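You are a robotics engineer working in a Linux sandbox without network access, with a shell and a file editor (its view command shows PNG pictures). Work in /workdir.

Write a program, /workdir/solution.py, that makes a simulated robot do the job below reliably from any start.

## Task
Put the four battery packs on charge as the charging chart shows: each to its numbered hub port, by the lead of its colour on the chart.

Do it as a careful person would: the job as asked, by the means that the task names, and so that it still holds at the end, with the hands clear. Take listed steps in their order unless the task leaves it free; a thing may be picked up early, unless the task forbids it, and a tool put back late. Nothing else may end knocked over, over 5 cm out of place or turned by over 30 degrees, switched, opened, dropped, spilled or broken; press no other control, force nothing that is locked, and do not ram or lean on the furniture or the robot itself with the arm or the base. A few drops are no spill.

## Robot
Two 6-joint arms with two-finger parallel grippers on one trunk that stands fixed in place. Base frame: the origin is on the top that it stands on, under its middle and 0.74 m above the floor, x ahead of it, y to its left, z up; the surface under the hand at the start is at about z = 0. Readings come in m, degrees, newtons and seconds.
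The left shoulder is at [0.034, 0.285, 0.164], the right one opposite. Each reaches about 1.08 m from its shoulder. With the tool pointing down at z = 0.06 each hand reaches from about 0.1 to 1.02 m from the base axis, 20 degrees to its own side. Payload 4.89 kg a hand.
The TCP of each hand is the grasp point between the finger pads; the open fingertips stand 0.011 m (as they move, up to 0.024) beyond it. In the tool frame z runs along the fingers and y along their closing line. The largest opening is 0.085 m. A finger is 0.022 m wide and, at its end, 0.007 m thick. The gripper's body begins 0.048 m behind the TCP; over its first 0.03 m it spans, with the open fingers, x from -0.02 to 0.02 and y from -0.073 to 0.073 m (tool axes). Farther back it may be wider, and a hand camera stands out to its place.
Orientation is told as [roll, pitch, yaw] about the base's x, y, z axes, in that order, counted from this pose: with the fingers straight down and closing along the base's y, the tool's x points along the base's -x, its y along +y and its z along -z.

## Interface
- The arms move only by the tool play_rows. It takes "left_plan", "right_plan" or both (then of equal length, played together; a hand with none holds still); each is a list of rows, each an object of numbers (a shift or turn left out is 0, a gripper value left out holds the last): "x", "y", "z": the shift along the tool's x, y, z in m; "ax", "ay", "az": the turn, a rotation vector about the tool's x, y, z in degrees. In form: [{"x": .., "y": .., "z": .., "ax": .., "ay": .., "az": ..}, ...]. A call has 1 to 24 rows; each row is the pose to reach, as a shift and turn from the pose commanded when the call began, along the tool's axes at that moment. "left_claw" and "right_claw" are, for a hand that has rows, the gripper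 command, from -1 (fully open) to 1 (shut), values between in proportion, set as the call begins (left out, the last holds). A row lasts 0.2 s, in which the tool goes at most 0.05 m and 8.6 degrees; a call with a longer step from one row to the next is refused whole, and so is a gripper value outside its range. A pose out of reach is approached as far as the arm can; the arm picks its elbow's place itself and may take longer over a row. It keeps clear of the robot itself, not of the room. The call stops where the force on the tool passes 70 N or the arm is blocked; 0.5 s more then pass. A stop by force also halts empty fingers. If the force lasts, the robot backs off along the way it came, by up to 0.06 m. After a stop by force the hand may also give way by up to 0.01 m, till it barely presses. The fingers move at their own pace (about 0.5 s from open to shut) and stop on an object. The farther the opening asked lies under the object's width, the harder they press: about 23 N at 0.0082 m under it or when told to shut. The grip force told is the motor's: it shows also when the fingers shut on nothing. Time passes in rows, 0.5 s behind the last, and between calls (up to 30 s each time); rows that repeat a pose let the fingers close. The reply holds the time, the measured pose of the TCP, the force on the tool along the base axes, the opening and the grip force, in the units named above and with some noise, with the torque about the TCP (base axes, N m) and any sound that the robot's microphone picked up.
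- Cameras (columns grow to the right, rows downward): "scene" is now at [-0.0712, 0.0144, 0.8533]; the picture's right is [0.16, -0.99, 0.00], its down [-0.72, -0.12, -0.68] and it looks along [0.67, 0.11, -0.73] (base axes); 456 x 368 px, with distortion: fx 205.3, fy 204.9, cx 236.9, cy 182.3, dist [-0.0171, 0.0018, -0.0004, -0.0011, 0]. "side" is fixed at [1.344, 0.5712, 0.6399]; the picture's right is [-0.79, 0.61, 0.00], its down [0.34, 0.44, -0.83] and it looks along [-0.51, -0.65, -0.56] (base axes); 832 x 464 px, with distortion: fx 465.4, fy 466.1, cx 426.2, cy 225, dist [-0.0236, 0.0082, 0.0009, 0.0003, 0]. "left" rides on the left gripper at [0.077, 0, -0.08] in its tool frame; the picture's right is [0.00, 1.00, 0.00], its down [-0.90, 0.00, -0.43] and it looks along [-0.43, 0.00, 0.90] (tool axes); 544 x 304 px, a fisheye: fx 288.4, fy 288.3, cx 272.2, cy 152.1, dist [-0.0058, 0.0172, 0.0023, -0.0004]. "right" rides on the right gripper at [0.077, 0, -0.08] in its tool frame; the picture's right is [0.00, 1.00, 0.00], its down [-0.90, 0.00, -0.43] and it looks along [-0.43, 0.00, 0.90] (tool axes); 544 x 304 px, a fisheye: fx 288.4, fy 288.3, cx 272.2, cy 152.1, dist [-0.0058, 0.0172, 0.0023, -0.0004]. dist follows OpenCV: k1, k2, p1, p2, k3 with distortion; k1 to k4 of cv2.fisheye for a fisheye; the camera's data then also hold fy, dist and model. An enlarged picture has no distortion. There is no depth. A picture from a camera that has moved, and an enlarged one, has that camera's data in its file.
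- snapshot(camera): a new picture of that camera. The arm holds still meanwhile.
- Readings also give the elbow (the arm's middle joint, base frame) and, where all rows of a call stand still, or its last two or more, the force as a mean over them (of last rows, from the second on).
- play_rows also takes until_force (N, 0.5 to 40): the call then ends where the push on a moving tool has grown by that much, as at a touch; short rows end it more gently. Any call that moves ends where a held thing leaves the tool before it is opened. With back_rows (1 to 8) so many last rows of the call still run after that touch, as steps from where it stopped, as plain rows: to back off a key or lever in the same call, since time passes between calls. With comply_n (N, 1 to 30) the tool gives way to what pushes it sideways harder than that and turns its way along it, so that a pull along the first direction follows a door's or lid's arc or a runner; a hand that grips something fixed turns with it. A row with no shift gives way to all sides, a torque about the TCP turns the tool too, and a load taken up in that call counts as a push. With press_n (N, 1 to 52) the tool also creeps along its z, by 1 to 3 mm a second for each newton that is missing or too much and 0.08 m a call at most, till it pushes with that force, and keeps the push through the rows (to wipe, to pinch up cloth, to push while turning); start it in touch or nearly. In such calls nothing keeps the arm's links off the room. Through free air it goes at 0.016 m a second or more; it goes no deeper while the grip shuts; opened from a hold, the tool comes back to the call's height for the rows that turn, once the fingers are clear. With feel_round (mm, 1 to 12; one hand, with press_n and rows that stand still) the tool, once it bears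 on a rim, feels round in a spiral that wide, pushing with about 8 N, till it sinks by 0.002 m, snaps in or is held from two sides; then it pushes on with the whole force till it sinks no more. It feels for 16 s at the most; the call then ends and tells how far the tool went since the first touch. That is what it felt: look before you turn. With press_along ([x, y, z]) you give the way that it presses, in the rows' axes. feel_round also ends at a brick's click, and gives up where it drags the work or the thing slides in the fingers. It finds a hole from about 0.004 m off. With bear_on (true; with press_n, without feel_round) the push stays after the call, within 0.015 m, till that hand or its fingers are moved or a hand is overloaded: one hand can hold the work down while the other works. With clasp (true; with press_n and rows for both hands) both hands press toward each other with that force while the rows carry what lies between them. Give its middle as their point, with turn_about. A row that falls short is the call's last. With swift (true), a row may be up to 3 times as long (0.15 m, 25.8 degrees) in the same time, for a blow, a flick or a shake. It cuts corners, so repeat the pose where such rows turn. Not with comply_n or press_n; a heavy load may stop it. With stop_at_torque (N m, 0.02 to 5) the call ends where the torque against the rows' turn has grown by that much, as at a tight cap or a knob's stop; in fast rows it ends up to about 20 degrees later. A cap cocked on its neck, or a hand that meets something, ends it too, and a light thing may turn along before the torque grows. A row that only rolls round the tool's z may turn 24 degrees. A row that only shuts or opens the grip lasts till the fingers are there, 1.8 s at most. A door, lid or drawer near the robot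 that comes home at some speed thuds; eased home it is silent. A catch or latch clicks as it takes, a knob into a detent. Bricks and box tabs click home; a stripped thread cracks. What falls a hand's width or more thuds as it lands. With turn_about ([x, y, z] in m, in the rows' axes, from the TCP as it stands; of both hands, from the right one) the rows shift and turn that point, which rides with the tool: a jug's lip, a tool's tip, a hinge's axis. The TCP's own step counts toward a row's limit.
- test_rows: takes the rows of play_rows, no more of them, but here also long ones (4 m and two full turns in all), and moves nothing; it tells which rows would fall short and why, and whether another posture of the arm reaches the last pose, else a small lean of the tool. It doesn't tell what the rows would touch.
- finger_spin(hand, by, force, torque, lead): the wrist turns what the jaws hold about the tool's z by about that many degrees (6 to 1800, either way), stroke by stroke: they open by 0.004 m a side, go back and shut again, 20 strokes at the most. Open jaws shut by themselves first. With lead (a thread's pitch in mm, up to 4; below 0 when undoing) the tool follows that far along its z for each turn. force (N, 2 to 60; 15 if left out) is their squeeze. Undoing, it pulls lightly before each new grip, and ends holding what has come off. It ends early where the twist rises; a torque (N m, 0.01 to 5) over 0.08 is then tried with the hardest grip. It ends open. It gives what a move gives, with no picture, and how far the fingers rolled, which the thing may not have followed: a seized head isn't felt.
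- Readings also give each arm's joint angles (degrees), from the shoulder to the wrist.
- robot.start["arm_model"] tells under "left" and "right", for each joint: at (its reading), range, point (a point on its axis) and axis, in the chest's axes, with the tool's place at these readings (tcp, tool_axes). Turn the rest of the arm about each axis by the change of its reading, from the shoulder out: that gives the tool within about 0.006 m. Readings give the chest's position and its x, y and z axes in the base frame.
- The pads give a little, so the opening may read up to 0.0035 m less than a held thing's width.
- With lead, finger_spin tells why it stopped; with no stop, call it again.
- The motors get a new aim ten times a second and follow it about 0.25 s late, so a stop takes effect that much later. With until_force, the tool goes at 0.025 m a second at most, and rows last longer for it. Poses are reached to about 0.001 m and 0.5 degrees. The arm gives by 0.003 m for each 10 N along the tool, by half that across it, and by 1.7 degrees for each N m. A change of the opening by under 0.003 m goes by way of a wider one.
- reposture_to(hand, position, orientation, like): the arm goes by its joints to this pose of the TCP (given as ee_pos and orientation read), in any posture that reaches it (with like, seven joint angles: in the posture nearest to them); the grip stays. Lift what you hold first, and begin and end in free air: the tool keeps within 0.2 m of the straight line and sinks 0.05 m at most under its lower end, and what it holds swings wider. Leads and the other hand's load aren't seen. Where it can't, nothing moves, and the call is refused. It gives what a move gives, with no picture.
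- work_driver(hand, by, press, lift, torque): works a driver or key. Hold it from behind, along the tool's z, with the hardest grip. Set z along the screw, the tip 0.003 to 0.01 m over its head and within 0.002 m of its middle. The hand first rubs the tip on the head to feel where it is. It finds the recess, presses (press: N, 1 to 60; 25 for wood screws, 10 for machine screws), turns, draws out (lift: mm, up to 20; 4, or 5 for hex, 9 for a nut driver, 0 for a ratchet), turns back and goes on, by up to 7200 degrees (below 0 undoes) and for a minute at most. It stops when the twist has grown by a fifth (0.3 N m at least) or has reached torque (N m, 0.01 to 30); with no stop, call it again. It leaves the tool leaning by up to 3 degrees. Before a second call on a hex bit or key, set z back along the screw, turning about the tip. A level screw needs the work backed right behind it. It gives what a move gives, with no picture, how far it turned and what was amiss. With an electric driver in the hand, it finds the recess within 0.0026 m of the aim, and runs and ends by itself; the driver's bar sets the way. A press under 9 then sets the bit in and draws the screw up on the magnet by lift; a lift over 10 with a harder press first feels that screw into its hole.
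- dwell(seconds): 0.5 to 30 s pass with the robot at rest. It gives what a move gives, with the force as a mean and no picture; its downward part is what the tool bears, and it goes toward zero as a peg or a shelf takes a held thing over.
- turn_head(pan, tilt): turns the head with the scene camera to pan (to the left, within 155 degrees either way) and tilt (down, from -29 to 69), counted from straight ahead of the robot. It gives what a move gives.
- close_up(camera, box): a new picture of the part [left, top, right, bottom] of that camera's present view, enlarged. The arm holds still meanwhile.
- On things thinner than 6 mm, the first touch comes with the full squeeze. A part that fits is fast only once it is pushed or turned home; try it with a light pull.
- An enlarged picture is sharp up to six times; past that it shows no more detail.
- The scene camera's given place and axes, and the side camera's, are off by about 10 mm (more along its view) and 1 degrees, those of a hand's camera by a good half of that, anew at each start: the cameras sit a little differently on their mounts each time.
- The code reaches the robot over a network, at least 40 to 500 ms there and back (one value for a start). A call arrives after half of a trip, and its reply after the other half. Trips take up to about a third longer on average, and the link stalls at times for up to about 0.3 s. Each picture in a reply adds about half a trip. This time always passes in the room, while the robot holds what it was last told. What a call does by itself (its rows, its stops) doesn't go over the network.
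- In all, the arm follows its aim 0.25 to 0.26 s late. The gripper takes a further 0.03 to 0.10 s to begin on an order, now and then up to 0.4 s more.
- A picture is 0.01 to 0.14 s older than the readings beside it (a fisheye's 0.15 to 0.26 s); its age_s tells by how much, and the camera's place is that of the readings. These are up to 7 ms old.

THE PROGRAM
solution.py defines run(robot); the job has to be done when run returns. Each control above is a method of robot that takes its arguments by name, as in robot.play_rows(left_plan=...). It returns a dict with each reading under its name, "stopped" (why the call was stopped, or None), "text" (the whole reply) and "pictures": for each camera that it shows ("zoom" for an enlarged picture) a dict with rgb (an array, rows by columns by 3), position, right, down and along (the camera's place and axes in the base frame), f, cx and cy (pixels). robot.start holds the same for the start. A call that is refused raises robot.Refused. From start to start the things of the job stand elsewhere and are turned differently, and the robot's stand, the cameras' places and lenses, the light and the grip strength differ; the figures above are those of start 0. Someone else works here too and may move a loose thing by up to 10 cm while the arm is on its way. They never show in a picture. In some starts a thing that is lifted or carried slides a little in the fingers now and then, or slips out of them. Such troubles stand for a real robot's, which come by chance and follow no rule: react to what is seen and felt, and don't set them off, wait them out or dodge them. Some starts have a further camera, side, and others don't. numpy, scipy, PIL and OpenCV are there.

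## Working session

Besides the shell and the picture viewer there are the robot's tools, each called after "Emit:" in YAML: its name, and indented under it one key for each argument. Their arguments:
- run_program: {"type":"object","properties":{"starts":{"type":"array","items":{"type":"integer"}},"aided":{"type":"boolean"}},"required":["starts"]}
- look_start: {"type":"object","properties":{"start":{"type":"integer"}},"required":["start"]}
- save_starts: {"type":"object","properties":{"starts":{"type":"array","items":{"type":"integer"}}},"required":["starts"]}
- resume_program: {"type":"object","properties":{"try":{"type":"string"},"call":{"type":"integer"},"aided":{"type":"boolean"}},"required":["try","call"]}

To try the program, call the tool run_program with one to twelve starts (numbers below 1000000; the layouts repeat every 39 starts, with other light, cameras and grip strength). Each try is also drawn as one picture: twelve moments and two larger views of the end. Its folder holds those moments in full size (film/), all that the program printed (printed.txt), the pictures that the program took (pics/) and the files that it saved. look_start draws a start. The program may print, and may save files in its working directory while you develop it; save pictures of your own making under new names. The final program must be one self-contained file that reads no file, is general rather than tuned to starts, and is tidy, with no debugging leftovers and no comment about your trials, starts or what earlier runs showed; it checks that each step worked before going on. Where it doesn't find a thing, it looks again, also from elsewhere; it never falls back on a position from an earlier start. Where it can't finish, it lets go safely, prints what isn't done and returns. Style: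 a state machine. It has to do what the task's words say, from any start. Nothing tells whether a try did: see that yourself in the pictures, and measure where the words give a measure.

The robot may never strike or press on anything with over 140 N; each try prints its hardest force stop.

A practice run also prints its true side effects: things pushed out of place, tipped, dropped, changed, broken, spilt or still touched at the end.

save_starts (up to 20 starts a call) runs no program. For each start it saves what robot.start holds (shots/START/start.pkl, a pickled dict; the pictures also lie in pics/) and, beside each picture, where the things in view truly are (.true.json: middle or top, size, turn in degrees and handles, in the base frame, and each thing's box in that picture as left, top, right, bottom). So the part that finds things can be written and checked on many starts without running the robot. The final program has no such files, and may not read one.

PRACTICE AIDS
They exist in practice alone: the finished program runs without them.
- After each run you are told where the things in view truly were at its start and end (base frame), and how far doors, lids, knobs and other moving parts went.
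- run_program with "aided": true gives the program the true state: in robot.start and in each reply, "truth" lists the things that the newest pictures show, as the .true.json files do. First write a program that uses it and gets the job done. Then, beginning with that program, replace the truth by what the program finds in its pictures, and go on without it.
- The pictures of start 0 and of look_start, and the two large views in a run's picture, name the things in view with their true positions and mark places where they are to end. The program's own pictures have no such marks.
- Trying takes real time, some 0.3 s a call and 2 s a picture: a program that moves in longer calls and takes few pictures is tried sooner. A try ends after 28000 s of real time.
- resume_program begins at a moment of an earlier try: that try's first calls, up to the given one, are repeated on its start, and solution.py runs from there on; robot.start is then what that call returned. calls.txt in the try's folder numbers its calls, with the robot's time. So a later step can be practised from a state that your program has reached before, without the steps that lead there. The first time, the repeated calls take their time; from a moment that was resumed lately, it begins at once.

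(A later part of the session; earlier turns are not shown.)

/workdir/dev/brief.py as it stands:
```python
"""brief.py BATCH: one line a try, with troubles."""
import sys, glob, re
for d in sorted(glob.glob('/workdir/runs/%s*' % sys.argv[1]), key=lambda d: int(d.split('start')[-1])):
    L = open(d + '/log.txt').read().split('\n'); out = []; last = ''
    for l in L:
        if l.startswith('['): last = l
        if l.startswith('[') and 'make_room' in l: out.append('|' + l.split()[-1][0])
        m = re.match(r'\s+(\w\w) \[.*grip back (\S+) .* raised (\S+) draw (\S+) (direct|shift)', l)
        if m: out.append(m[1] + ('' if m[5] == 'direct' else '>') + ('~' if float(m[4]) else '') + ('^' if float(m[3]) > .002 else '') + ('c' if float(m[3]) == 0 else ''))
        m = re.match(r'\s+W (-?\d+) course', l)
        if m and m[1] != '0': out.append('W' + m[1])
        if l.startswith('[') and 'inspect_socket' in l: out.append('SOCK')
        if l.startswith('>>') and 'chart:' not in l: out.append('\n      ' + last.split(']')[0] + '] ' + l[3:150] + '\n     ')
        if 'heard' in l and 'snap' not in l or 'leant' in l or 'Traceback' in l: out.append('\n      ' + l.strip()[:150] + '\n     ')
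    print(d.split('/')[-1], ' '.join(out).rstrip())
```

Emit:
run_program:
  starts: [9,12,13,14,18,22,24,27,31,38]
  aided: true

```text
start 9: the program ran to its end; ended at 844 s after 496 calls; force stops 0; side effects: none; picture: runs/016_start9/film.png
truly, at the start (base frame, m): green lead middle [0.915, -0.224, 0.003]; large green plug middle [0.804, -0.157, 0.005], turned 79.0 degrees; small green plug middle [0.78, -0.279, 0.004], turned 79.0 degrees; red lead middle [1.024, -0.419, 0.001]; large red plug middle [0.969, -0.292, 0.005], turned 50.0 degrees; small red plug middle [0.89, -0.388, 0.004], turned 50.0 degrees; yellow lead middle [0.999, 0.334, 0.002]; large yellow plug middle [0.934, 0.212, 0.005], turned 125.0 degrees; small yellow plug middle [0.863, 0.313, 0.004], turned 125.0 degrees; blue lead middle [0.933, -0.094, 0.002]; large blue plug middle [0.794, -0.087, 0.005], turned 61.0 degrees; small blue plug middle [0.856, 0.021, 0.004], turned 61.0 degrees; battery pack middle [0.66, 0.26, 0.028], turned 90.0 degrees; battery pack middle [0.66, 0.15, 0.028], turned 90.0 degrees; battery pack middle [0.66, -0.25, 0.028], turned 90.0 degrees; battery pack middle [0.66, -0.36, 0.028], turned 90.0 degrees
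truly, at the end (base frame, m): green lead middle [0.854, -0.224, 0.013]; large green plug middle [0.744, -0.104, 0.028], turned 90.0 degrees; small green plug middle [0.744, -0.359, 0.028], turned 90.0 degrees; red lead middle [0.859, -0.14, 0.013]; large red plug middle [0.744, -0.032, 0.028], turned 90.0 degrees; small red plug middle [0.744, -0.25, 0.028], turned 90.0 degrees; yellow lead middle [0.86, 0.044, 0.014]; large yellow plug middle [0.744, -0.068, 0.028], turned 90.0 degrees; small yellow plug middle [0.744, 0.15, 0.028], turned 90.0 degrees; blue lead middle [0.859, 0.151, 0.012]; large blue plug middle [0.744, 0.04, 0.028], turned 90.0 degrees; small blue plug middle [0.744, 0.26, 0.028], turned 90.0 degrees; battery pack middle [0.659, -0.25, 0.028], turned 90.0 degrees; battery pack middle [0.66, 0.26, 0.028], turned 90.0 degrees; battery pack middle [0.66, -0.36, 0.028], turned 90.0 degrees; charging chart middle [0.469, -0.038, 0.133], turned 89.0 degrees
truly, parts that move: brown snack box left back ear turns from 90 (shut) to 0 (open) degrees: 0 at the start, 0 to 0 on the way, 0 at the end; brown snack box left side turns from 90 (shut) to 0 (open) degrees: 0 at the start, 0 to 0 on the way, 0 at the end
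chart: pack A by the green lead to port 2, pack B by the red lead to port 4, pack C by the yellow lead to port 3, pack D by the blue lead to port 6
grasp: the right arm met something
recover: the right arm met something
grasp: the right arm met something
grasp: the fingers do not hold the large red plug (gap 13.1 mm)
inspect: the left arm met something
overview: the left arm met something
inspect: the left arm met something
overview: the left arm met something
all packs are on charge as the chart shows

start 12: the program ran to its end; ended at 685 s after 460 calls; force stops 0; side effects: none; picture: runs/016_start12/film.png
truly, at the start (base frame, m): green lead middle [0.99, -0.166, 0.002]; large green plug middle [0.858, -0.126, 0.005], turned 99.0 degrees; small green plug middle [0.878, -0.249, 0.004], turned 100.0 degrees; red lead middle [0.908, -0.364, 0.002]; large red plug middle [0.784, -0.303, 0.005], turned 91.0 degrees; small red plug middle [0.786, -0.427, 0.004], turned 91.0 degrees; yellow lead middle [0.899, 0.231, 0.002]; large yellow plug middle [0.788, 0.149, 0.005], turned 100.0 degrees; small yellow plug middle [0.767, 0.271, 0.004], turned 100.0 degrees; blue lead middle [0.908, -0.098, 0.003]; large blue plug middle [0.777, -0.127, 0.005], turned 78.0 degrees; small blue plug middle [0.801, -0.006, 0.004], turned 75.0 degrees; charging chart middle [0.468, -0.167, 0.133], turned 90.0 degrees; battery pack middle [0.66, 0.21, 0.028], turned 90.0 degrees; battery pack middle [0.66, 0.1, 0.028], turned 90.0 degrees; battery pack middle [0.66, -0.3, 0.028], turned 90.0 degrees
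truly, at the end (base frame, m): green lead middle [0.852, -0.271, 0.014]; large green plug middle [0.744, -0.154, 0.028], turned 90.0 degrees; small green plug middle [0.744, -0.41, 0.029], turned 90.0 degrees; red lead middle [0.859, -0.199, 0.011]; large red plug middle [0.744, -0.082, 0.028], turned 90.0 degrees; small red plug middle [0.744, -0.3, 0.028], turned 90.0 degrees; yellow lead middle [0.857, 0.007, 0.015]; large yellow plug middle [0.744, -0.118, 0.028], turned 90.0 degrees; small yellow plug middle [0.744, 0.1, 0.028], turned 90.0 degrees; blue lead middle [0.853, 0.078, 0.012]; large blue plug middle [0.744, -0.01, 0.028], turned 90.0 degrees; small blue plug middle [0.744, 0.21, 0.028], turned 89.0 degrees; charging chart middle [0.468, -0.167, 0.133], turned 90.0 degrees; battery pack middle [0.66, -0.3, 0.028], turned 90.0 degrees; battery pack middle [0.66, 0.21, 0.028], turned 90.0 degrees; battery pack middle [0.66, -0.41, 0.028], turned 90.0 degrees
truly, parts that move: brown snack box left side turns from 90 (shut) to 0 (open) degrees: 0 at the start, 0 to 0 on the way, 0 at the end; brown snack box left back ear turns from 90 (shut) to 0 (open) degrees: 0 at the start, 0 to 0 on the way, 0 at the end; brown snack box left front ear turns from 90 (shut) to 0 (open) degrees: -0 at the start, -0 to -0 on the way, -0 at the end
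chart: pack A by the green lead to port 2, pack B by the red lead to port 4, pack C by the yellow lead to port 3, pack D by the blue lead to port 6
all packs are on charge as the chart shows

start 13: the program ran to its end; ended at 841 s after 485 calls; force stops 0; side effects: none; picture: runs/016_start13/film.png
truly, at the start (base frame, m): green lead middle [0.984, -0.049, 0.003]; large green plug middle [0.847, -0.05, 0.005], turned 117.0 degrees; small green plug middle [0.902, -0.16, 0.004], turned 117.0 degrees; red lead middle [0.925, -0.336, 0.002]; large red plug middle [0.811, -0.258, 0.005], turned 82.0 degrees; small red plug middle [0.794, -0.381, 0.004], turned 82.0 degrees; yellow lead middle [0.998, 0.18, 0.003]; large yellow plug middle [0.9, 0.076, 0.005], turned 112.0 degrees; small yellow plug middle [0.864, 0.204, 0.004], turned 107.0 degrees; blue lead middle [0.955, 0.038, 0.003]; large blue plug middle [0.817, 0.03, 0.005], turned 66.0 degrees; small blue plug middle [0.867, 0.144, 0.004], turned 67.0 degrees; charging chart middle [0.461, -0.05, 0.133], turned 90.0 degrees; battery pack middle [0.66, 0.15, 0.028], turned 90.0 degrees; battery pack middle [0.66, -0.25, 0.028], turned 90.0 degrees; battery pack middle [0.66, 0.26, 0.028], turned 90.0 degrees
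truly, at the end (base frame, m): green lead middle [0.853, -0.22, 0.013]; large green plug middle [0.744, -0.104, 0.028], turned 90.0 degrees; small green plug middle [0.744, -0.36, 0.028], turned 90.0 degrees; red lead middle [0.854, -0.164, 0.016]; large red plug middle [0.744, -0.032, 0.028], turned 90.0 degrees; small red plug middle [0.744, -0.25, 0.028], turned 90.0 degrees; yellow lead middle [0.855, 0.063, 0.012]; large yellow plug middle [0.744, -0.068, 0.028], turned 90.0 degrees; small yellow plug middle [0.744, 0.15, 0.028], turned 90.0 degrees; blue lead middle [0.854, 0.126, 0.016]; large blue plug middle [0.745, 0.04, 0.029], turned 90.0 degrees; small blue plug middle [0.744, 0.26, 0.028], turned 90.0 degrees; battery pack middle [0.659, -0.25, 0.028], turned 90.0 degrees; battery pack middle [0.66, 0.26, 0.028], turned 90.0 degrees; battery pack middle [0.659, -0.36, 0.028], turned 90.0 degrees; charging chart middle [0.461, -0.05, 0.133], turned 90.0 degrees
truly, parts that move: brown snack box left back ear turns from 90 (shut) to 0 (open) degrees: 0 at the start, 0 to 0 on the way, 0 at the end; brown snack box left side turns from 90 (shut) to 0 (open) degrees: 0 at the start, 0 to 0 on the way, 0 at the end
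chart: pack A by the green lead to port 2, pack B by the red lead to port 4, pack C by the yellow lead to port 3, pack D by the blue lead to port 6
all packs are on charge as the chart shows

start 14: the program ran to its end; ended at 983 s after 628 calls; force stops 0; side effects: none; picture: runs/016_start14/film.png
truly, at the start (base frame, m): green lead middle [0.977, -0.077, 0.003]; large green plug middle [0.841, -0.049, 0.005], turned 104.0 degrees; small green plug middle [0.873, -0.168, 0.005], turned 109.0 degrees; red lead middle [0.922, -0.415, 0.002]; large red plug middle [0.797, -0.355, 0.005], turned 91.0 degrees; small red plug middle [0.8, -0.479, 0.004], turned 91.0 degrees; yellow lead middle [0.942, 0.328, 0.002]; large yellow plug middle [0.827, 0.252, 0.005], turned 97.0 degrees; small yellow plug middle [0.813, 0.375, 0.004], turned 97.0 degrees; blue lead middle [0.954, -0.101, 0.004]; large blue plug middle [0.818, -0.124, 0.005], turned 73.0 degrees; small blue plug middle [0.854, -0.004, 0.005], turned 72.0 degrees; battery pack middle [0.66, 0.26, 0.028], turned 90.0 degrees; battery pack middle [0.66, -0.25, 0.028], turned 90.0 degrees; battery pack middle [0.66, 0.15, 0.028], turned 90.0 degrees; charging chart middle [0.468, -0.033, 0.133], turned 90.0 degrees
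truly, at the end (base frame, m): green lead middle [0.793, -0.17, 0.02]; large green plug middle [0.742, -0.112, 0.005], turned 164.0 degrees; small green plug middle [0.744, -0.359, 0.028], turned 91.0 degrees; red lead middle [0.826, -0.13, 0.018]; large red plug middle [0.744, -0.032, 0.028], turned 90.0 degrees; small red plug middle [0.744, -0.25, 0.028], turned 90.0 degrees; yellow lead middle [0.834, 0.036, 0.012]; large yellow plug middle [0.744, -0.068, 0.028], turned 90.0 degrees; small yellow plug middle [0.744, 0.15, 0.028], turned 90.0 degrees; blue lead middle [0.806, 0.089, 0.016]; large blue plug middle [0.744, 0.04, 0.028], turned 90.0 degrees; small blue plug middle [0.744, 0.26, 0.028], turned 89.0 degrees; battery pack middle [0.66, 0.26, 0.028], turned 90.0 degrees; battery pack middle [0.659, -0.25, 0.028], turned 90.0 degrees; battery pack middle [0.659, -0.36, 0.028], turned 90.0 degrees; battery pack middle [0.66, 0.15, 0.028], turned 90.0 degrees
truly, parts that move: brown snack box left back ear turns from 90 (shut) to 0 (open) degrees: 0 at the start, 0 to 0 on the way, 0 at the end; brown snack box left side turns from 90 (shut) to 0 (open) degrees: 0 at the start, 0 to 0 on the way, 0 at the end
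chart: pack A by the green lead to port 2, pack B by the red lead to port 4, pack C by the yellow lead to port 3, pack D by the blue lead to port 6
check_crossings: the left arm met something
overview: the left arm met something
inspect: the large green plug is not where it was seen
inspect: the large green plug is not where it was seen
inspect: the large green plug is not where it was seen
inspect: the large green plug is not where it was seen
inspect: the large green plug is not where it was seen
not done: the large green plug is not in port 2

start 18: the program ran to its end; ended at 662 s after 422 calls; force stops 0; side effects: none; picture: runs/016_start18/film.png
truly, at the start (base frame, m): green lead middle [0.991, -0.134, 0.002]; large green plug middle [0.888, -0.039, 0.005], turned 76.0 degrees; small green plug middle [0.856, -0.162, 0.004], turned 75.0 degrees; red lead middle [0.893, -0.461, 0.002]; large red plug middle [0.793, -0.365, 0.005], turned 73.0 degrees; small red plug middle [0.757, -0.483, 0.004], turned 73.0 degrees; yellow lead middle [0.939, 0.247, 0.002]; large yellow plug middle [0.801, 0.256, 0.005], turned 60.0 degrees; small yellow plug middle [0.864, 0.363, 0.004], turned 60.0 degrees; blue lead middle [0.94, -0.004, 0.003]; large blue plug middle [0.816, -0.068, 0.005], turned 87.0 degrees; small blue plug middle [0.817, 0.056, 0.004], turned 90.0 degrees; battery pack middle [0.66, 0.15, 0.028], turned 90.0 degrees; charging chart middle [0.465, 0.003, 0.133], turned 90.0 degrees; battery pack middle [0.66, 0.26, 0.028], turned 90.0 degrees; battery pack middle [0.66, -0.25, 0.028], turned 90.0 degrees
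truly, at the end (base frame, m): green lead middle [0.855, -0.23, 0.014]; large green plug middle [0.744, -0.104, 0.028], turned 90.0 degrees; small green plug middle [0.744, -0.36, 0.028], turned 90.0 degrees; red lead middle [0.859, -0.149, 0.012]; large red plug middle [0.744, -0.032, 0.028], turned 90.0 degrees; small red plug middle [0.744, -0.251, 0.028], turned 90.0 degrees; yellow lead middle [0.86, 0.041, 0.014]; large yellow plug middle [0.744, -0.068, 0.028], turned 90.0 degrees; small yellow plug middle [0.744, 0.151, 0.028], turned 90.0 degrees; blue lead middle [0.859, 0.147, 0.012]; large blue plug middle [0.744, 0.04, 0.028], turned 90.0 degrees; small blue plug middle [0.744, 0.26, 0.028], turned 90.0 degrees; battery pack middle [0.66, 0.26, 0.028], turned 90.0 degrees; battery pack middle [0.66, -0.251, 0.028], turned 90.0 degrees; battery pack middle [0.659, -0.36, 0.028], turned 90.0 degrees; battery pack middle [0.66, 0.15, 0.028], turned 90.0 degrees
truly, parts that move: brown snack box left back ear turns from 90 (shut) to 0 (open) degrees: 0 at the start, 0 to 0 on the way, 0 at the end; brown snack box left side turns from 90 (shut) to 0 (open) degrees: 0 at the start, 0 to 0 on the way, 0 at the end
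chart: pack A by the green lead to port 2, pack B by the red lead to port 4, pack C by the yellow lead to port 3, pack D by the blue lead to port 6
all packs are on charge as the chart shows

start 22: the program ran to its end; ended at 608 s after 386 calls; force stops 0; side effects: none; picture: runs/016_start22/film.png
truly, at the start (base frame, m): green lead middle [0.956, -0.231, 0.002]; large green plug middle [0.859, -0.133, 0.005], turned 71.0 degrees; small green plug middle [0.819, -0.25, 0.004], turned 71.0 degrees; red lead middle [0.919, -0.388, 0.002]; large red plug middle [0.784, -0.357, 0.005], turned 104.0 degrees; small red plug middle [0.813, -0.477, 0.004], turned 104.0 degrees; yellow lead middle [0.928, 0.326, 0.002]; large yellow plug middle [0.813, 0.25, 0.005], turned 96.0 degrees; small yellow plug middle [0.799, 0.374, 0.004], turned 96.0 degrees; blue lead middle [0.978, 0.102, 0.002]; large blue plug middle [0.91, -0.018, 0.005], turned 124.0 degrees; small blue plug middle [0.841, 0.085, 0.004], turned 124.0 degrees; battery pack middle [0.66, -0.25, 0.028], turned 90.0 degrees; battery pack middle [0.66, 0.26, 0.028], turned 90.0 degrees; charging chart middle [0.461, -0.05, 0.133], turned 90.0 degrees; battery pack middle [0.66, 0.15, 0.028], turned 90.0 degrees
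truly, at the end (base frame, m): green lead middle [0.854, -0.23, 0.012]; large green plug middle [0.744, -0.104, 0.028], turned 90.0 degrees; small green plug middle [0.744, -0.36, 0.028], turned 90.0 degrees; red lead middle [0.86, -0.141, 0.013]; large red plug middle [0.744, -0.032, 0.028], turned 90.0 degrees; small red plug middle [0.744, -0.25, 0.028], turned 90.0 degrees; yellow lead middle [0.86, 0.042, 0.014]; large yellow plug middle [0.744, -0.068, 0.028], turned 90.0 degrees; small yellow plug middle [0.744, 0.15, 0.028], turned 90.0 degrees; blue lead middle [0.859, 0.147, 0.012]; large blue plug middle [0.744, 0.04, 0.028], turned 90.0 degrees; small blue plug middle [0.744, 0.26, 0.028], turned 90.0 degrees; battery pack middle [0.659, -0.25, 0.028], turned 90.0 degrees; battery pack middle [0.66, 0.26, 0.028], turned 90.0 degrees; battery pack middle [0.659, -0.36, 0.028], turned 90.0 degrees; charging chart middle [0.461, -0.05, 0.133], turned 90.0 degrees
truly, parts that move: brown snack box left back ear turns from 90 (shut) to 0 (open) degrees: 0 at the start, 0 to 0 on the way, 0 at the end; brown snack box left side turns from 90 (shut) to 0 (open) degrees: 0 at the start, 0 to 0 on the way, 0 at the end; brown snack box left front ear turns from 90 (shut) to 0 (open) degrees: -0 at the start, -0 to -0 on the way, -0 at the end
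chart: pack A by the green lead to port 2, pack B by the red lead to port 4, pack C by the yellow lead to port 3, pack D by the blue lead to port 6
all packs are on charge as the chart shows

start 24: the program ran to its end; ended at 477 s after 257 calls; force stops 0; side effects: none; picture: runs/016_start24/film.png
truly, at the start (base frame, m): green lead middle [0.957, -0.138, 0.002]; large green plug middle [0.82, -0.12, 0.005], turned 109.0 degrees; small green plug middle [0.861, -0.237, 0.004], turned 109.0 degrees; red lead middle [1.027, -0.425, 0.001]; large red plug middle [0.959, -0.304, 0.005], turned 56.0 degrees; small red plug middle [0.89, -0.408, 0.004], turned 56.0 degrees; yellow lead middle [0.982, 0.186, 0.002]; large yellow plug middle [0.886, 0.089, 0.005], turned 110.0 degrees; small yellow plug middle [0.845, 0.202, 0.004], turned 113.0 degrees; blue lead middle [0.931, 0.158, 0.003]; large blue plug middle [0.882, 0.038, 0.005], turned 122.0 degrees; small blue plug middle [0.784, 0.132, 0.004], turned 125.0 degrees; battery pack middle [0.66, 0.26, 0.028], turned 90.0 degrees; battery pack middle [0.66, 0.15, 0.028], turned 90.0 degrees; battery pack middle [0.66, -0.25, 0.028], turned 90.0 degrees; battery pack middle [0.66, -0.36, 0.028], turned 90.0 degrees
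truly, at the end (base frame, m): green lead middle [0.854, -0.231, 0.013]; large green plug middle [0.744, -0.104, 0.028], turned 90.0 degrees; small green plug middle [0.744, -0.36, 0.028], turned 90.0 degrees; red lead middle [1.027, -0.425, 0.001]; large red plug middle [0.959, -0.304, 0.005], turned 56.0 degrees; small red plug middle [0.89, -0.408, 0.004], turned 56.0 degrees; yellow lead middle [0.982, 0.186, 0.002]; large yellow plug middle [0.886, 0.089, 0.005], turned 110.0 degrees; small yellow plug middle [0.845, 0.202, 0.004], turned 113.0 degrees; blue lead middle [0.932, 0.145, 0.003]; large blue plug middle [0.868, 0.039, 0.005], turned 108.0 degrees; small blue plug middle [0.784, 0.132, 0.004], turned 125.0 degrees; battery pack middle [0.66, -0.25, 0.028], turned 90.0 degrees; battery pack middle [0.66, 0.26, 0.028], turned 90.0 degrees; battery pack middle [0.659, -0.36, 0.028], turned 90.0 degrees; battery pack middle [0.66, 0.15, 0.028], turned 90.0 degrees
truly, parts that move: brown snack box left back ear turns from 90 (shut) to 0 (open) degrees: 0 at the start, 0 to 0 on the way, 0 at the end; brown snack box left side turns from 90 (shut) to 0 (open) degrees: 0 at the start, 0 to 0 on the way, 0 at the end; brown snack box left front ear turns from 90 (shut) to 0 (open) degrees: -0 at the start, -0 to -0 on the way, -0 at the end
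chart: pack A by the green lead to port 2, pack B by the red lead to port 4, pack C by the yellow lead to port 3, pack D by the blue lead to port 6
grasp: the right arm met something
recover: the right arm met something
inspect: stopped in row 7 (right hand): the arm was blocked (upper arm on something outside); the commanded pose is now the measured one
overview: the right arm met something
grasp: the right arm met something
recover: the right arm met something
grasp: the right arm met something
grasp: the right arm met something
not done: the large red plug is not in port 4
not done: the small red plug is not in pack B
not done: the large yellow plug is not in port 3
not done: the small yellow plug is not in pack C
not done: the large blue plug is not in port 6
not done: the small blue plug is not in pack D

start 27: the program ran to its end; ended at 523 s after 363 calls; force stops 0; side effects: none; picture: runs/016_start27/film.png
truly, at the start (base frame, m): green lead middle [0.997, -0.089, 0.002]; large green plug middle [0.864, -0.052, 0.005], turned 101.0 degrees; small green plug middle [0.888, -0.174, 0.004], turned 101.0 degrees; red lead middle [0.977, -0.414, 0.002]; large red plug middle [0.855, -0.349, 0.005], turned 89.0 degrees; small red plug middle [0.853, -0.473, 0.004], turned 89.0 degrees; yellow lead middle [0.994, 0.17, 0.002]; large yellow plug middle [0.858, 0.194, 0.005], turned 53.0 degrees; small yellow plug middle [0.932, 0.294, 0.004], turned 53.0 degrees; blue lead middle [0.921, -0.036, 0.003]; large blue plug middle [0.784, -0.05, 0.005], turned 70.0 degrees; small blue plug middle [0.827, 0.066, 0.004], turned 70.0 degrees; battery pack middle [0.66, -0.25, 0.028], turned 90.0 degrees; battery pack middle [0.66, 0.26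, 0.028], turned 90.0 degrees; battery pack middle [0.66, -0.36, 0.028], turned 90.0 degrees; battery pack middle [0.66, 0.15, 0.028], turned 90.0 degrees
truly, at the end (base frame, m): green lead middle [0.854, -0.23, 0.013]; large green plug middle [0.744, -0.104, 0.028], turned 90.0 degrees; small green plug middle [0.744, -0.36, 0.028], turned 90.0 degrees; red lead middle [0.859, -0.148, 0.012]; large red plug middle [0.744, -0.032, 0.028], turned 90.0 degrees; small red plug middle [0.744, -0.25, 0.028], turned 90.0 degrees; yellow lead middle [0.86, 0.039, 0.014]; large yellow plug middle [0.744, -0.068, 0.028], turned 90.0 degrees; small yellow plug middle [0.744, 0.15, 0.028], turned 90.0 degrees; blue lead middle [0.859, 0.148, 0.012]; large blue plug middle [0.744, 0.04, 0.028], turned 90.0 degrees; small blue plug middle [0.744, 0.26, 0.028], turned 90.0 degrees; battery pack middle [0.659, -0.25, 0.028], turned 90.0 degrees; battery pack middle [0.66, 0.26, 0.028], turned 90.0 degrees; battery pack middle [0.659, -0.36, 0.028], turned 90.0 degrees; charging chart middle [0.461, -0.05, 0.133], turned 90.0 degrees
truly, parts that move: brown snack box left back ear turns from 90 (shut) to 0 (open) degrees: 0 at the start, 0 to 0 on the way, 0 at the end; brown snack box left side turns from 90 (shut) to 0 (open) degrees: 0 at the start, 0 to 0 on the way, 0 at the end
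chart: pack A by the green lead to port 2, pack B by the red lead to port 4, pack C by the yellow lead to port 3, pack D by the blue lead to port 6
all packs are on charge as the chart shows

start 31: the program ran to its end; ended at 870 s after 487 calls; force stops 0; side effects: none; picture: runs/016_start31/film.png
truly, at the start (base frame, m): green lead middle [1.001, -0.101, 0.002]; large green plug middle [0.875, -0.044, 0.005], turned 92.0 degrees; small green plug middle [0.88, -0.168, 0.004], turned 92.0 degrees; red lead middle [0.932, -0.367, 0.002]; large red plug middle [0.806, -0.31, 0.005], turned 93.0 degrees; small red plug middle [0.812, -0.434, 0.004], turned 93.0 degrees; yellow lead middle [0.938, 0.168, 0.003]; large yellow plug middle [0.802, 0.195, 0.005], turned 52.0 degrees; small yellow plug middle [0.879, 0.292, 0.004], turned 52.0 degrees; blue lead middle [0.981, 0.063, 0.003]; large blue plug middle [0.859, -0.003, 0.005], turned 92.0 degrees; small blue plug middle [0.856, 0.12, 0.005], turned 93.0 degrees; charging chart middle [0.468, -0.027, 0.133], turned 90.0 degrees; battery pack middle [0.66, 0.15, 0.028], turned 90.0 degrees; battery pack middle [0.66, 0.26, 0.028], turned 90.0 degrees; battery pack middle [0.66, -0.36, 0.028], turned 90.0 degrees
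truly, at the end (base frame, m): green lead middle [0.852, -0.22, 0.012]; large green plug middle [0.744, -0.104, 0.028], turned 90.0 degrees; small green plug middle [0.744, -0.36, 0.028], turned 90.0 degrees; red lead middle [0.854, -0.162, 0.013]; large red plug middle [0.744, -0.032, 0.028], turned 90.0 degrees; small red plug middle [0.744, -0.251, 0.028], turned 90.0 degrees; yellow lead middle [0.817, 0.077, 0.026]; large yellow plug middle [0.744, -0.068, 0.028], turned 91.0 degrees; small yellow plug middle [0.744, 0.15, 0.028], turned 90.0 degrees; blue lead middle [0.807, 0.133, 0.021]; large blue plug middle [0.744, 0.04, 0.028], turned 90.0 degrees; small blue plug middle [0.744, 0.259, 0.028], turned 89.0 degrees; battery pack middle [0.66, 0.26, 0.028], turned 90.0 degrees; battery pack middle [0.66, -0.25, 0.028], turned 90.0 degrees; battery pack middle [0.659, -0.36, 0.028], turned 90.0 degrees; battery pack middle [0.66, 0.15, 0.028], turned 90.0 degrees
truly, parts that move: brown snack box left back ear turns from 90 (shut) to 0 (open) degrees: 0 at the start, 0 to 0 on the way, 0 at the end; brown snack box left side turns from 90 (shut) to 0 (open) degrees: 0 at the start, 0 to 0 on the way, 0 at the end
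chart: pack A by the green lead to port 2, pack B by the red lead to port 4, pack C by the yellow lead to port 3, pack D by the blue lead to port 6
lift: the left arm met something
all packs are on charge as the chart shows

start 38: the program ran to its end; ended at 1010 s after 593 calls; force stops 0; side effects: none; picture: runs/016_start38/film.png
truly, at the start (base frame, m): green lead middle [0.957, -0.077, 0.002]; large green plug middle [0.82, -0.054, 0.005], turned 107.0 degrees; small green plug middle [0.857, -0.172, 0.004], turned 107.0 degrees; red lead middle [0.883, -0.483, 0.002]; large red plug middle [0.793, -0.377, 0.005], turned 67.0 degrees; small red plug middle [0.745, -0.491, 0.004], turned 67.0 degrees; yellow lead middle [0.94, 0.294, 0.002]; large yellow plug middle [0.838, 0.2, 0.005], turned 106.0 degrees; small yellow plug middle [0.804, 0.32, 0.004], turned 106.0 degrees; blue lead middle [0.975, 0.1, 0.002]; large blue plug middle [0.899, -0.016, 0.005], turned 120.0 degrees; small blue plug middle [0.837, 0.092, 0.004], turned 120.0 degrees; battery pack middle [0.66, -0.36, 0.028], turned 90.0 degrees; battery pack middle [0.66, -0.25, 0.028], turned 90.0 degrees; charging chart middle [0.469, -0.014, 0.133], turned 91.0 degrees; battery pack middle [0.66, 0.15, 0.028], turned 90.0 degrees
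truly, at the end (base frame, m): green lead middle [0.853, -0.228, 0.01]; large green plug middle [0.744, -0.104, 0.028], turned 90.0 degrees; small green plug middle [0.744, -0.36, 0.028], turned 90.0 degrees; red lead middle [0.851, -0.193, 0.011]; large red plug middle [0.744, -0.032, 0.028], turned 90.0 degrees; small red plug middle [0.793, -0.398, 0.004], turned 144.0 degrees; yellow lead middle [0.856, 0.058, 0.013]; large yellow plug middle [0.744, -0.068, 0.028], turned 90.0 degrees; small yellow plug middle [0.744, 0.15, 0.028], turned 90.0 degrees; blue lead middle [0.854, 0.128, 0.012]; large blue plug middle [0.744, 0.04, 0.028], turned 90.0 degrees; small blue plug middle [0.744, 0.26, 0.028], turned 90.0 degrees; battery pack middle [0.66, 0.26, 0.028], turned 90.0 degrees; battery pack middle [0.66, -0.25, 0.028], turned 90.0 degrees; battery pack middle [0.659, -0.36, 0.028], turned 90.0 degrees; battery pack middle [0.66, 0.15, 0.028], turned 90.0 degrees
truly, parts that move: brown snack box left back ear turns from 90 (shut) to 0 (open) degrees: 0 at the start, 0 to 0 on the way, 0 at the end; brown snack box left side turns from 90 (shut) to 0 (open) degrees: 0 at the start, 0 to 0 on the way, 0 at the end
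chart: pack A by the green lead to port 2, pack B by the red lead to port 4, pack C by the yellow lead to port 3, pack D by the blue lead to port 6
inspect: the small red plug is not where it was seen
inspect: the small red plug is not where it was seen
inspect: the small red plug is not where it was seen
inspect: the small red plug is not where it was seen
inspect: the small red plug is not where it was seen
inspect: the small red plug is not where it was seen
not done: the small red plug is not in pack B
```

```bash
cd /workdir && ls && wc -l src/*.py && python dev/brief.py 016
```

```text
dev
main.py
old
pics
runs
shots
solution.py
src
start0
tmp
  263 src/a_base.py
   49 src/b_glyphs.py
  114 src/c_labels.py
  246 src/d_things.py
  197 src/e_leads.py
  549 src/f_job.py
 1418 total
016_start9 |r |l bS |r bL gL rL> 
      ! 232 play_rows  ['the right upper arm leant on something, up to 22 N']
      
      [230 t=385] grasp: the right arm met something
      
      ! 233 play_rows  ['the right upper arm leant on something, up to 23 N']
      
      ! 234 play_rows  ['the right upper arm leant on something, up to 24 N']
      
      ! 235 play_rows  ['the right upper arm leant on something, up to 7 N']
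      
      ! 236 play_rows  ['the right upper arm leant on something, up to 7 N']
      
      [232 t=396] recover: the right arm met something
      rL> 
      ! 252 play_rows  ['the right upper arm leant on something, up to 8 N']
      
      [249 t=423] grasp: the right arm met something
      rL> gS rL>~^ 
      [312 t=557] grasp: the fingers do not hold the large red plug (gap 13.1 mm)
      rL~ rS |l yS 
      ! 438 play_rows  ['the left upper arm leant on something, up to 26 N']
      
      [437 t=756] inspect: the left arm met something
      
      ! 439 play_rows  ['the left upper arm leant on something, up to 23 N']
      
      ! 440 play_rows  ['the left upper arm leant on something, up to 22 N']
      
      [438 t=761] overview: the left arm met something
      
      ! 446 play_rows  ['the left upper arm leant on something, up to 27 N']
      
      [445 t=766] inspect: the left arm met something
      
      ! 447 play_rows  ['the left upper arm leant on something, up to 19 N']
      
      ! 448 play_rows  ['the left upper arm leant on something, up to 19 N']
      
      [446 t=771] overview: the left arm met something
      yL 
      [477 t=810] all packs are on charge as the chart shows
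016_start12 |r |l bS |r bL gL rL rS gS>^ gS>^ gS |l yL yS 
      [441 t=650] all packs are on charge as the chart shows
016_start13 |r rS> bL> gL gS |l yS bS yL |r bL rL rS 
      [466 t=806] all packs are on charge as the chart shows
016_start14 |r gL> rS |l yS yL> bS 
      ! 276 play_rows  ['the left upper arm leant on something, up to 36 N']
      
      [275 t=467] check_crossings: the left arm met something
      
      ! 277 play_rows  ['the left upper arm leant on something, up to 35 N']
      
      ! 278 play_rows  ['the left upper arm leant on something, up to 32 N']
      
      [276 t=470] overview: the left arm met something
      yL |r rL> gL> bL gS 
      [481 t=798] inspect: the large green plug is not where it was seen
      
      [496 t=811] inspect: the large green plug is not where it was seen
      
      [511 t=824] inspect: the large green plug is not where it was seen
      
      [526 t=839] inspect: the large green plug is not where it was seen
      
      [541 t=853] inspect: the large green plug is not where it was seen
      rL |l 
      [609 t=947] not done: the large green plug is not in port 2
016_start18 |r gL> bS> bL gL rL rS gS |l yL bS yS 
      [403 t=626] all packs are on charge as the chart shows
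016_start22 |r bL> bL gL rL gS rS |l yL bS yS 
      [366 t=572] all packs are on charge as the chart shows
016_start24 |r bL> gL gS rL 
      ! 169 play_rows  ['the right upper arm leant on something, up to 34 N']
      
      [167 t=312] grasp: the right arm met something
      
      ! 170 play_rows  ['the right upper arm leant on something, up to 34 N']
      
      ! 171 play_rows  ['the right upper arm leant on something, up to 27 N']
      
      ! 172 play_rows  ['the right upper arm leant on something, up to 23 N']
      
      ! 173 play_rows  ['the right upper arm leant on something, up to 21 N']
      
      [169 t=315] recover: the right arm met something
      
      ! 174 play_rows  ['the right upper arm leant on something, up to 17 N']
      
      ! 175 play_rows  ['the right upper arm leant on something, up to 17 N']
      
      ! 185 play_rows stopped in row 7 (right hand): the arm was blocked (upper arm on something outside) ['the right upper arm leant on something, up to 61
      
      [184 t=330] inspect: stopped in row 7 (right hand): the arm was blocked (upper arm on something outside); the commanded pose is now the measured one
      
      ! 186 play_rows  ['the right upper arm leant on something, up to 35 N']
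      
      ! 187 play_rows  ['the right upper arm leant on something, up to 35 N']
      
      [185 t=342] overview: the right arm met something
      rL 
      ! 197 play_rows  ['the right upper arm leant on something, up to 20 N']
      
      [195 t=362] grasp: the right arm met something
      
      ! 198 play_rows  ['the right upper arm leant on something, up to 22 N']
      
      ! 199 play_rows  ['the right upper arm leant on something, up to 19 N']
      
      ! 200 play_rows  ['the right upper arm leant on something, up to 7 N']
      
      ! 201 play_rows  ['the right upper arm leant on something, up to 4 N']
      
      [197 t=366] recover: the right arm met something
      rL 
      ! 216 play_rows  ['the right upper arm leant on something, up to 21 N']
      
      [214 t=396] grasp: the right arm met something
      
      ! 217 play_rows  ['the right upper arm leant on something, up to 26 N']
      
      ! 218 play_rows  ['the right upper arm leant on something, up to 26 N']
      
      ! 219 play_rows  ['the right upper arm leant on something, up to 9 N']
      
      ! 220 play_rows  ['the right upper arm leant on something, up to 6 N']
      rL 
      ! 232 play_rows  ['the right upper arm leant on something, up to 22 N']
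      
      [230 t=431] grasp: the right arm met something
      
      ! 233 play_rows  ['the right upper arm leant on something, up to 21 N']
      
      ! 234 play_rows  ['the right upper arm leant on something, up to 19 N']
      
      ! 235 play_rows  ['the right upper arm leant on something, up to 6 N']
      
      [237 t=440] not done: the large red plug is not in port 4
016_start27 |r bL gL rL rS gS |l yL bS yS 
      [344 t=490] all packs are on charge as the chart shows
016_start31 |r gL gS rL bL rS |l yL yS bS>~c 
      ! 319 play_rows  ['the left upper arm leant on something, up to 6 N']
      
      [318 t=566] lift: the left arm met something
      
      ! 320 play_rows  ['the left upper arm leant on something, up to 9 N']
      
      ! 321 play_rows stopped in row 3 (left hand): touch ['the left upper arm leant on something, up to 10 N']
      
      ! 322 play_rows  ['the left upper arm leant on something, up to 8 N']
      
      ! 323 play_rows  ['the left upper arm leant on something, up to 5 N']
      SOCK yL 
      ! 341 play_rows  ['heard: pop']
      |r bS>~c |l bS 
      [468 t=828] all packs are on charge as the chart shows
016_start38 |r gS bL> bL gL |l bS yL yS |r rL 
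      [402 t=718] inspect: the small red plug is not where it was seen
      
      [425 t=752] inspect: the small red plug is not where it was seen
      
      [448 t=783] inspect: the small red plug is not where it was seen
      
      [471 t=813] inspect: the small red plug is not where it was seen
      
      [494 t=844] inspect: the small red plug is not where it was seen
      
      [517 t=876] inspect: the small red plug is not where it was seen
      |l 
      [574 t=969] not done: the small red plug is not in pack B
```

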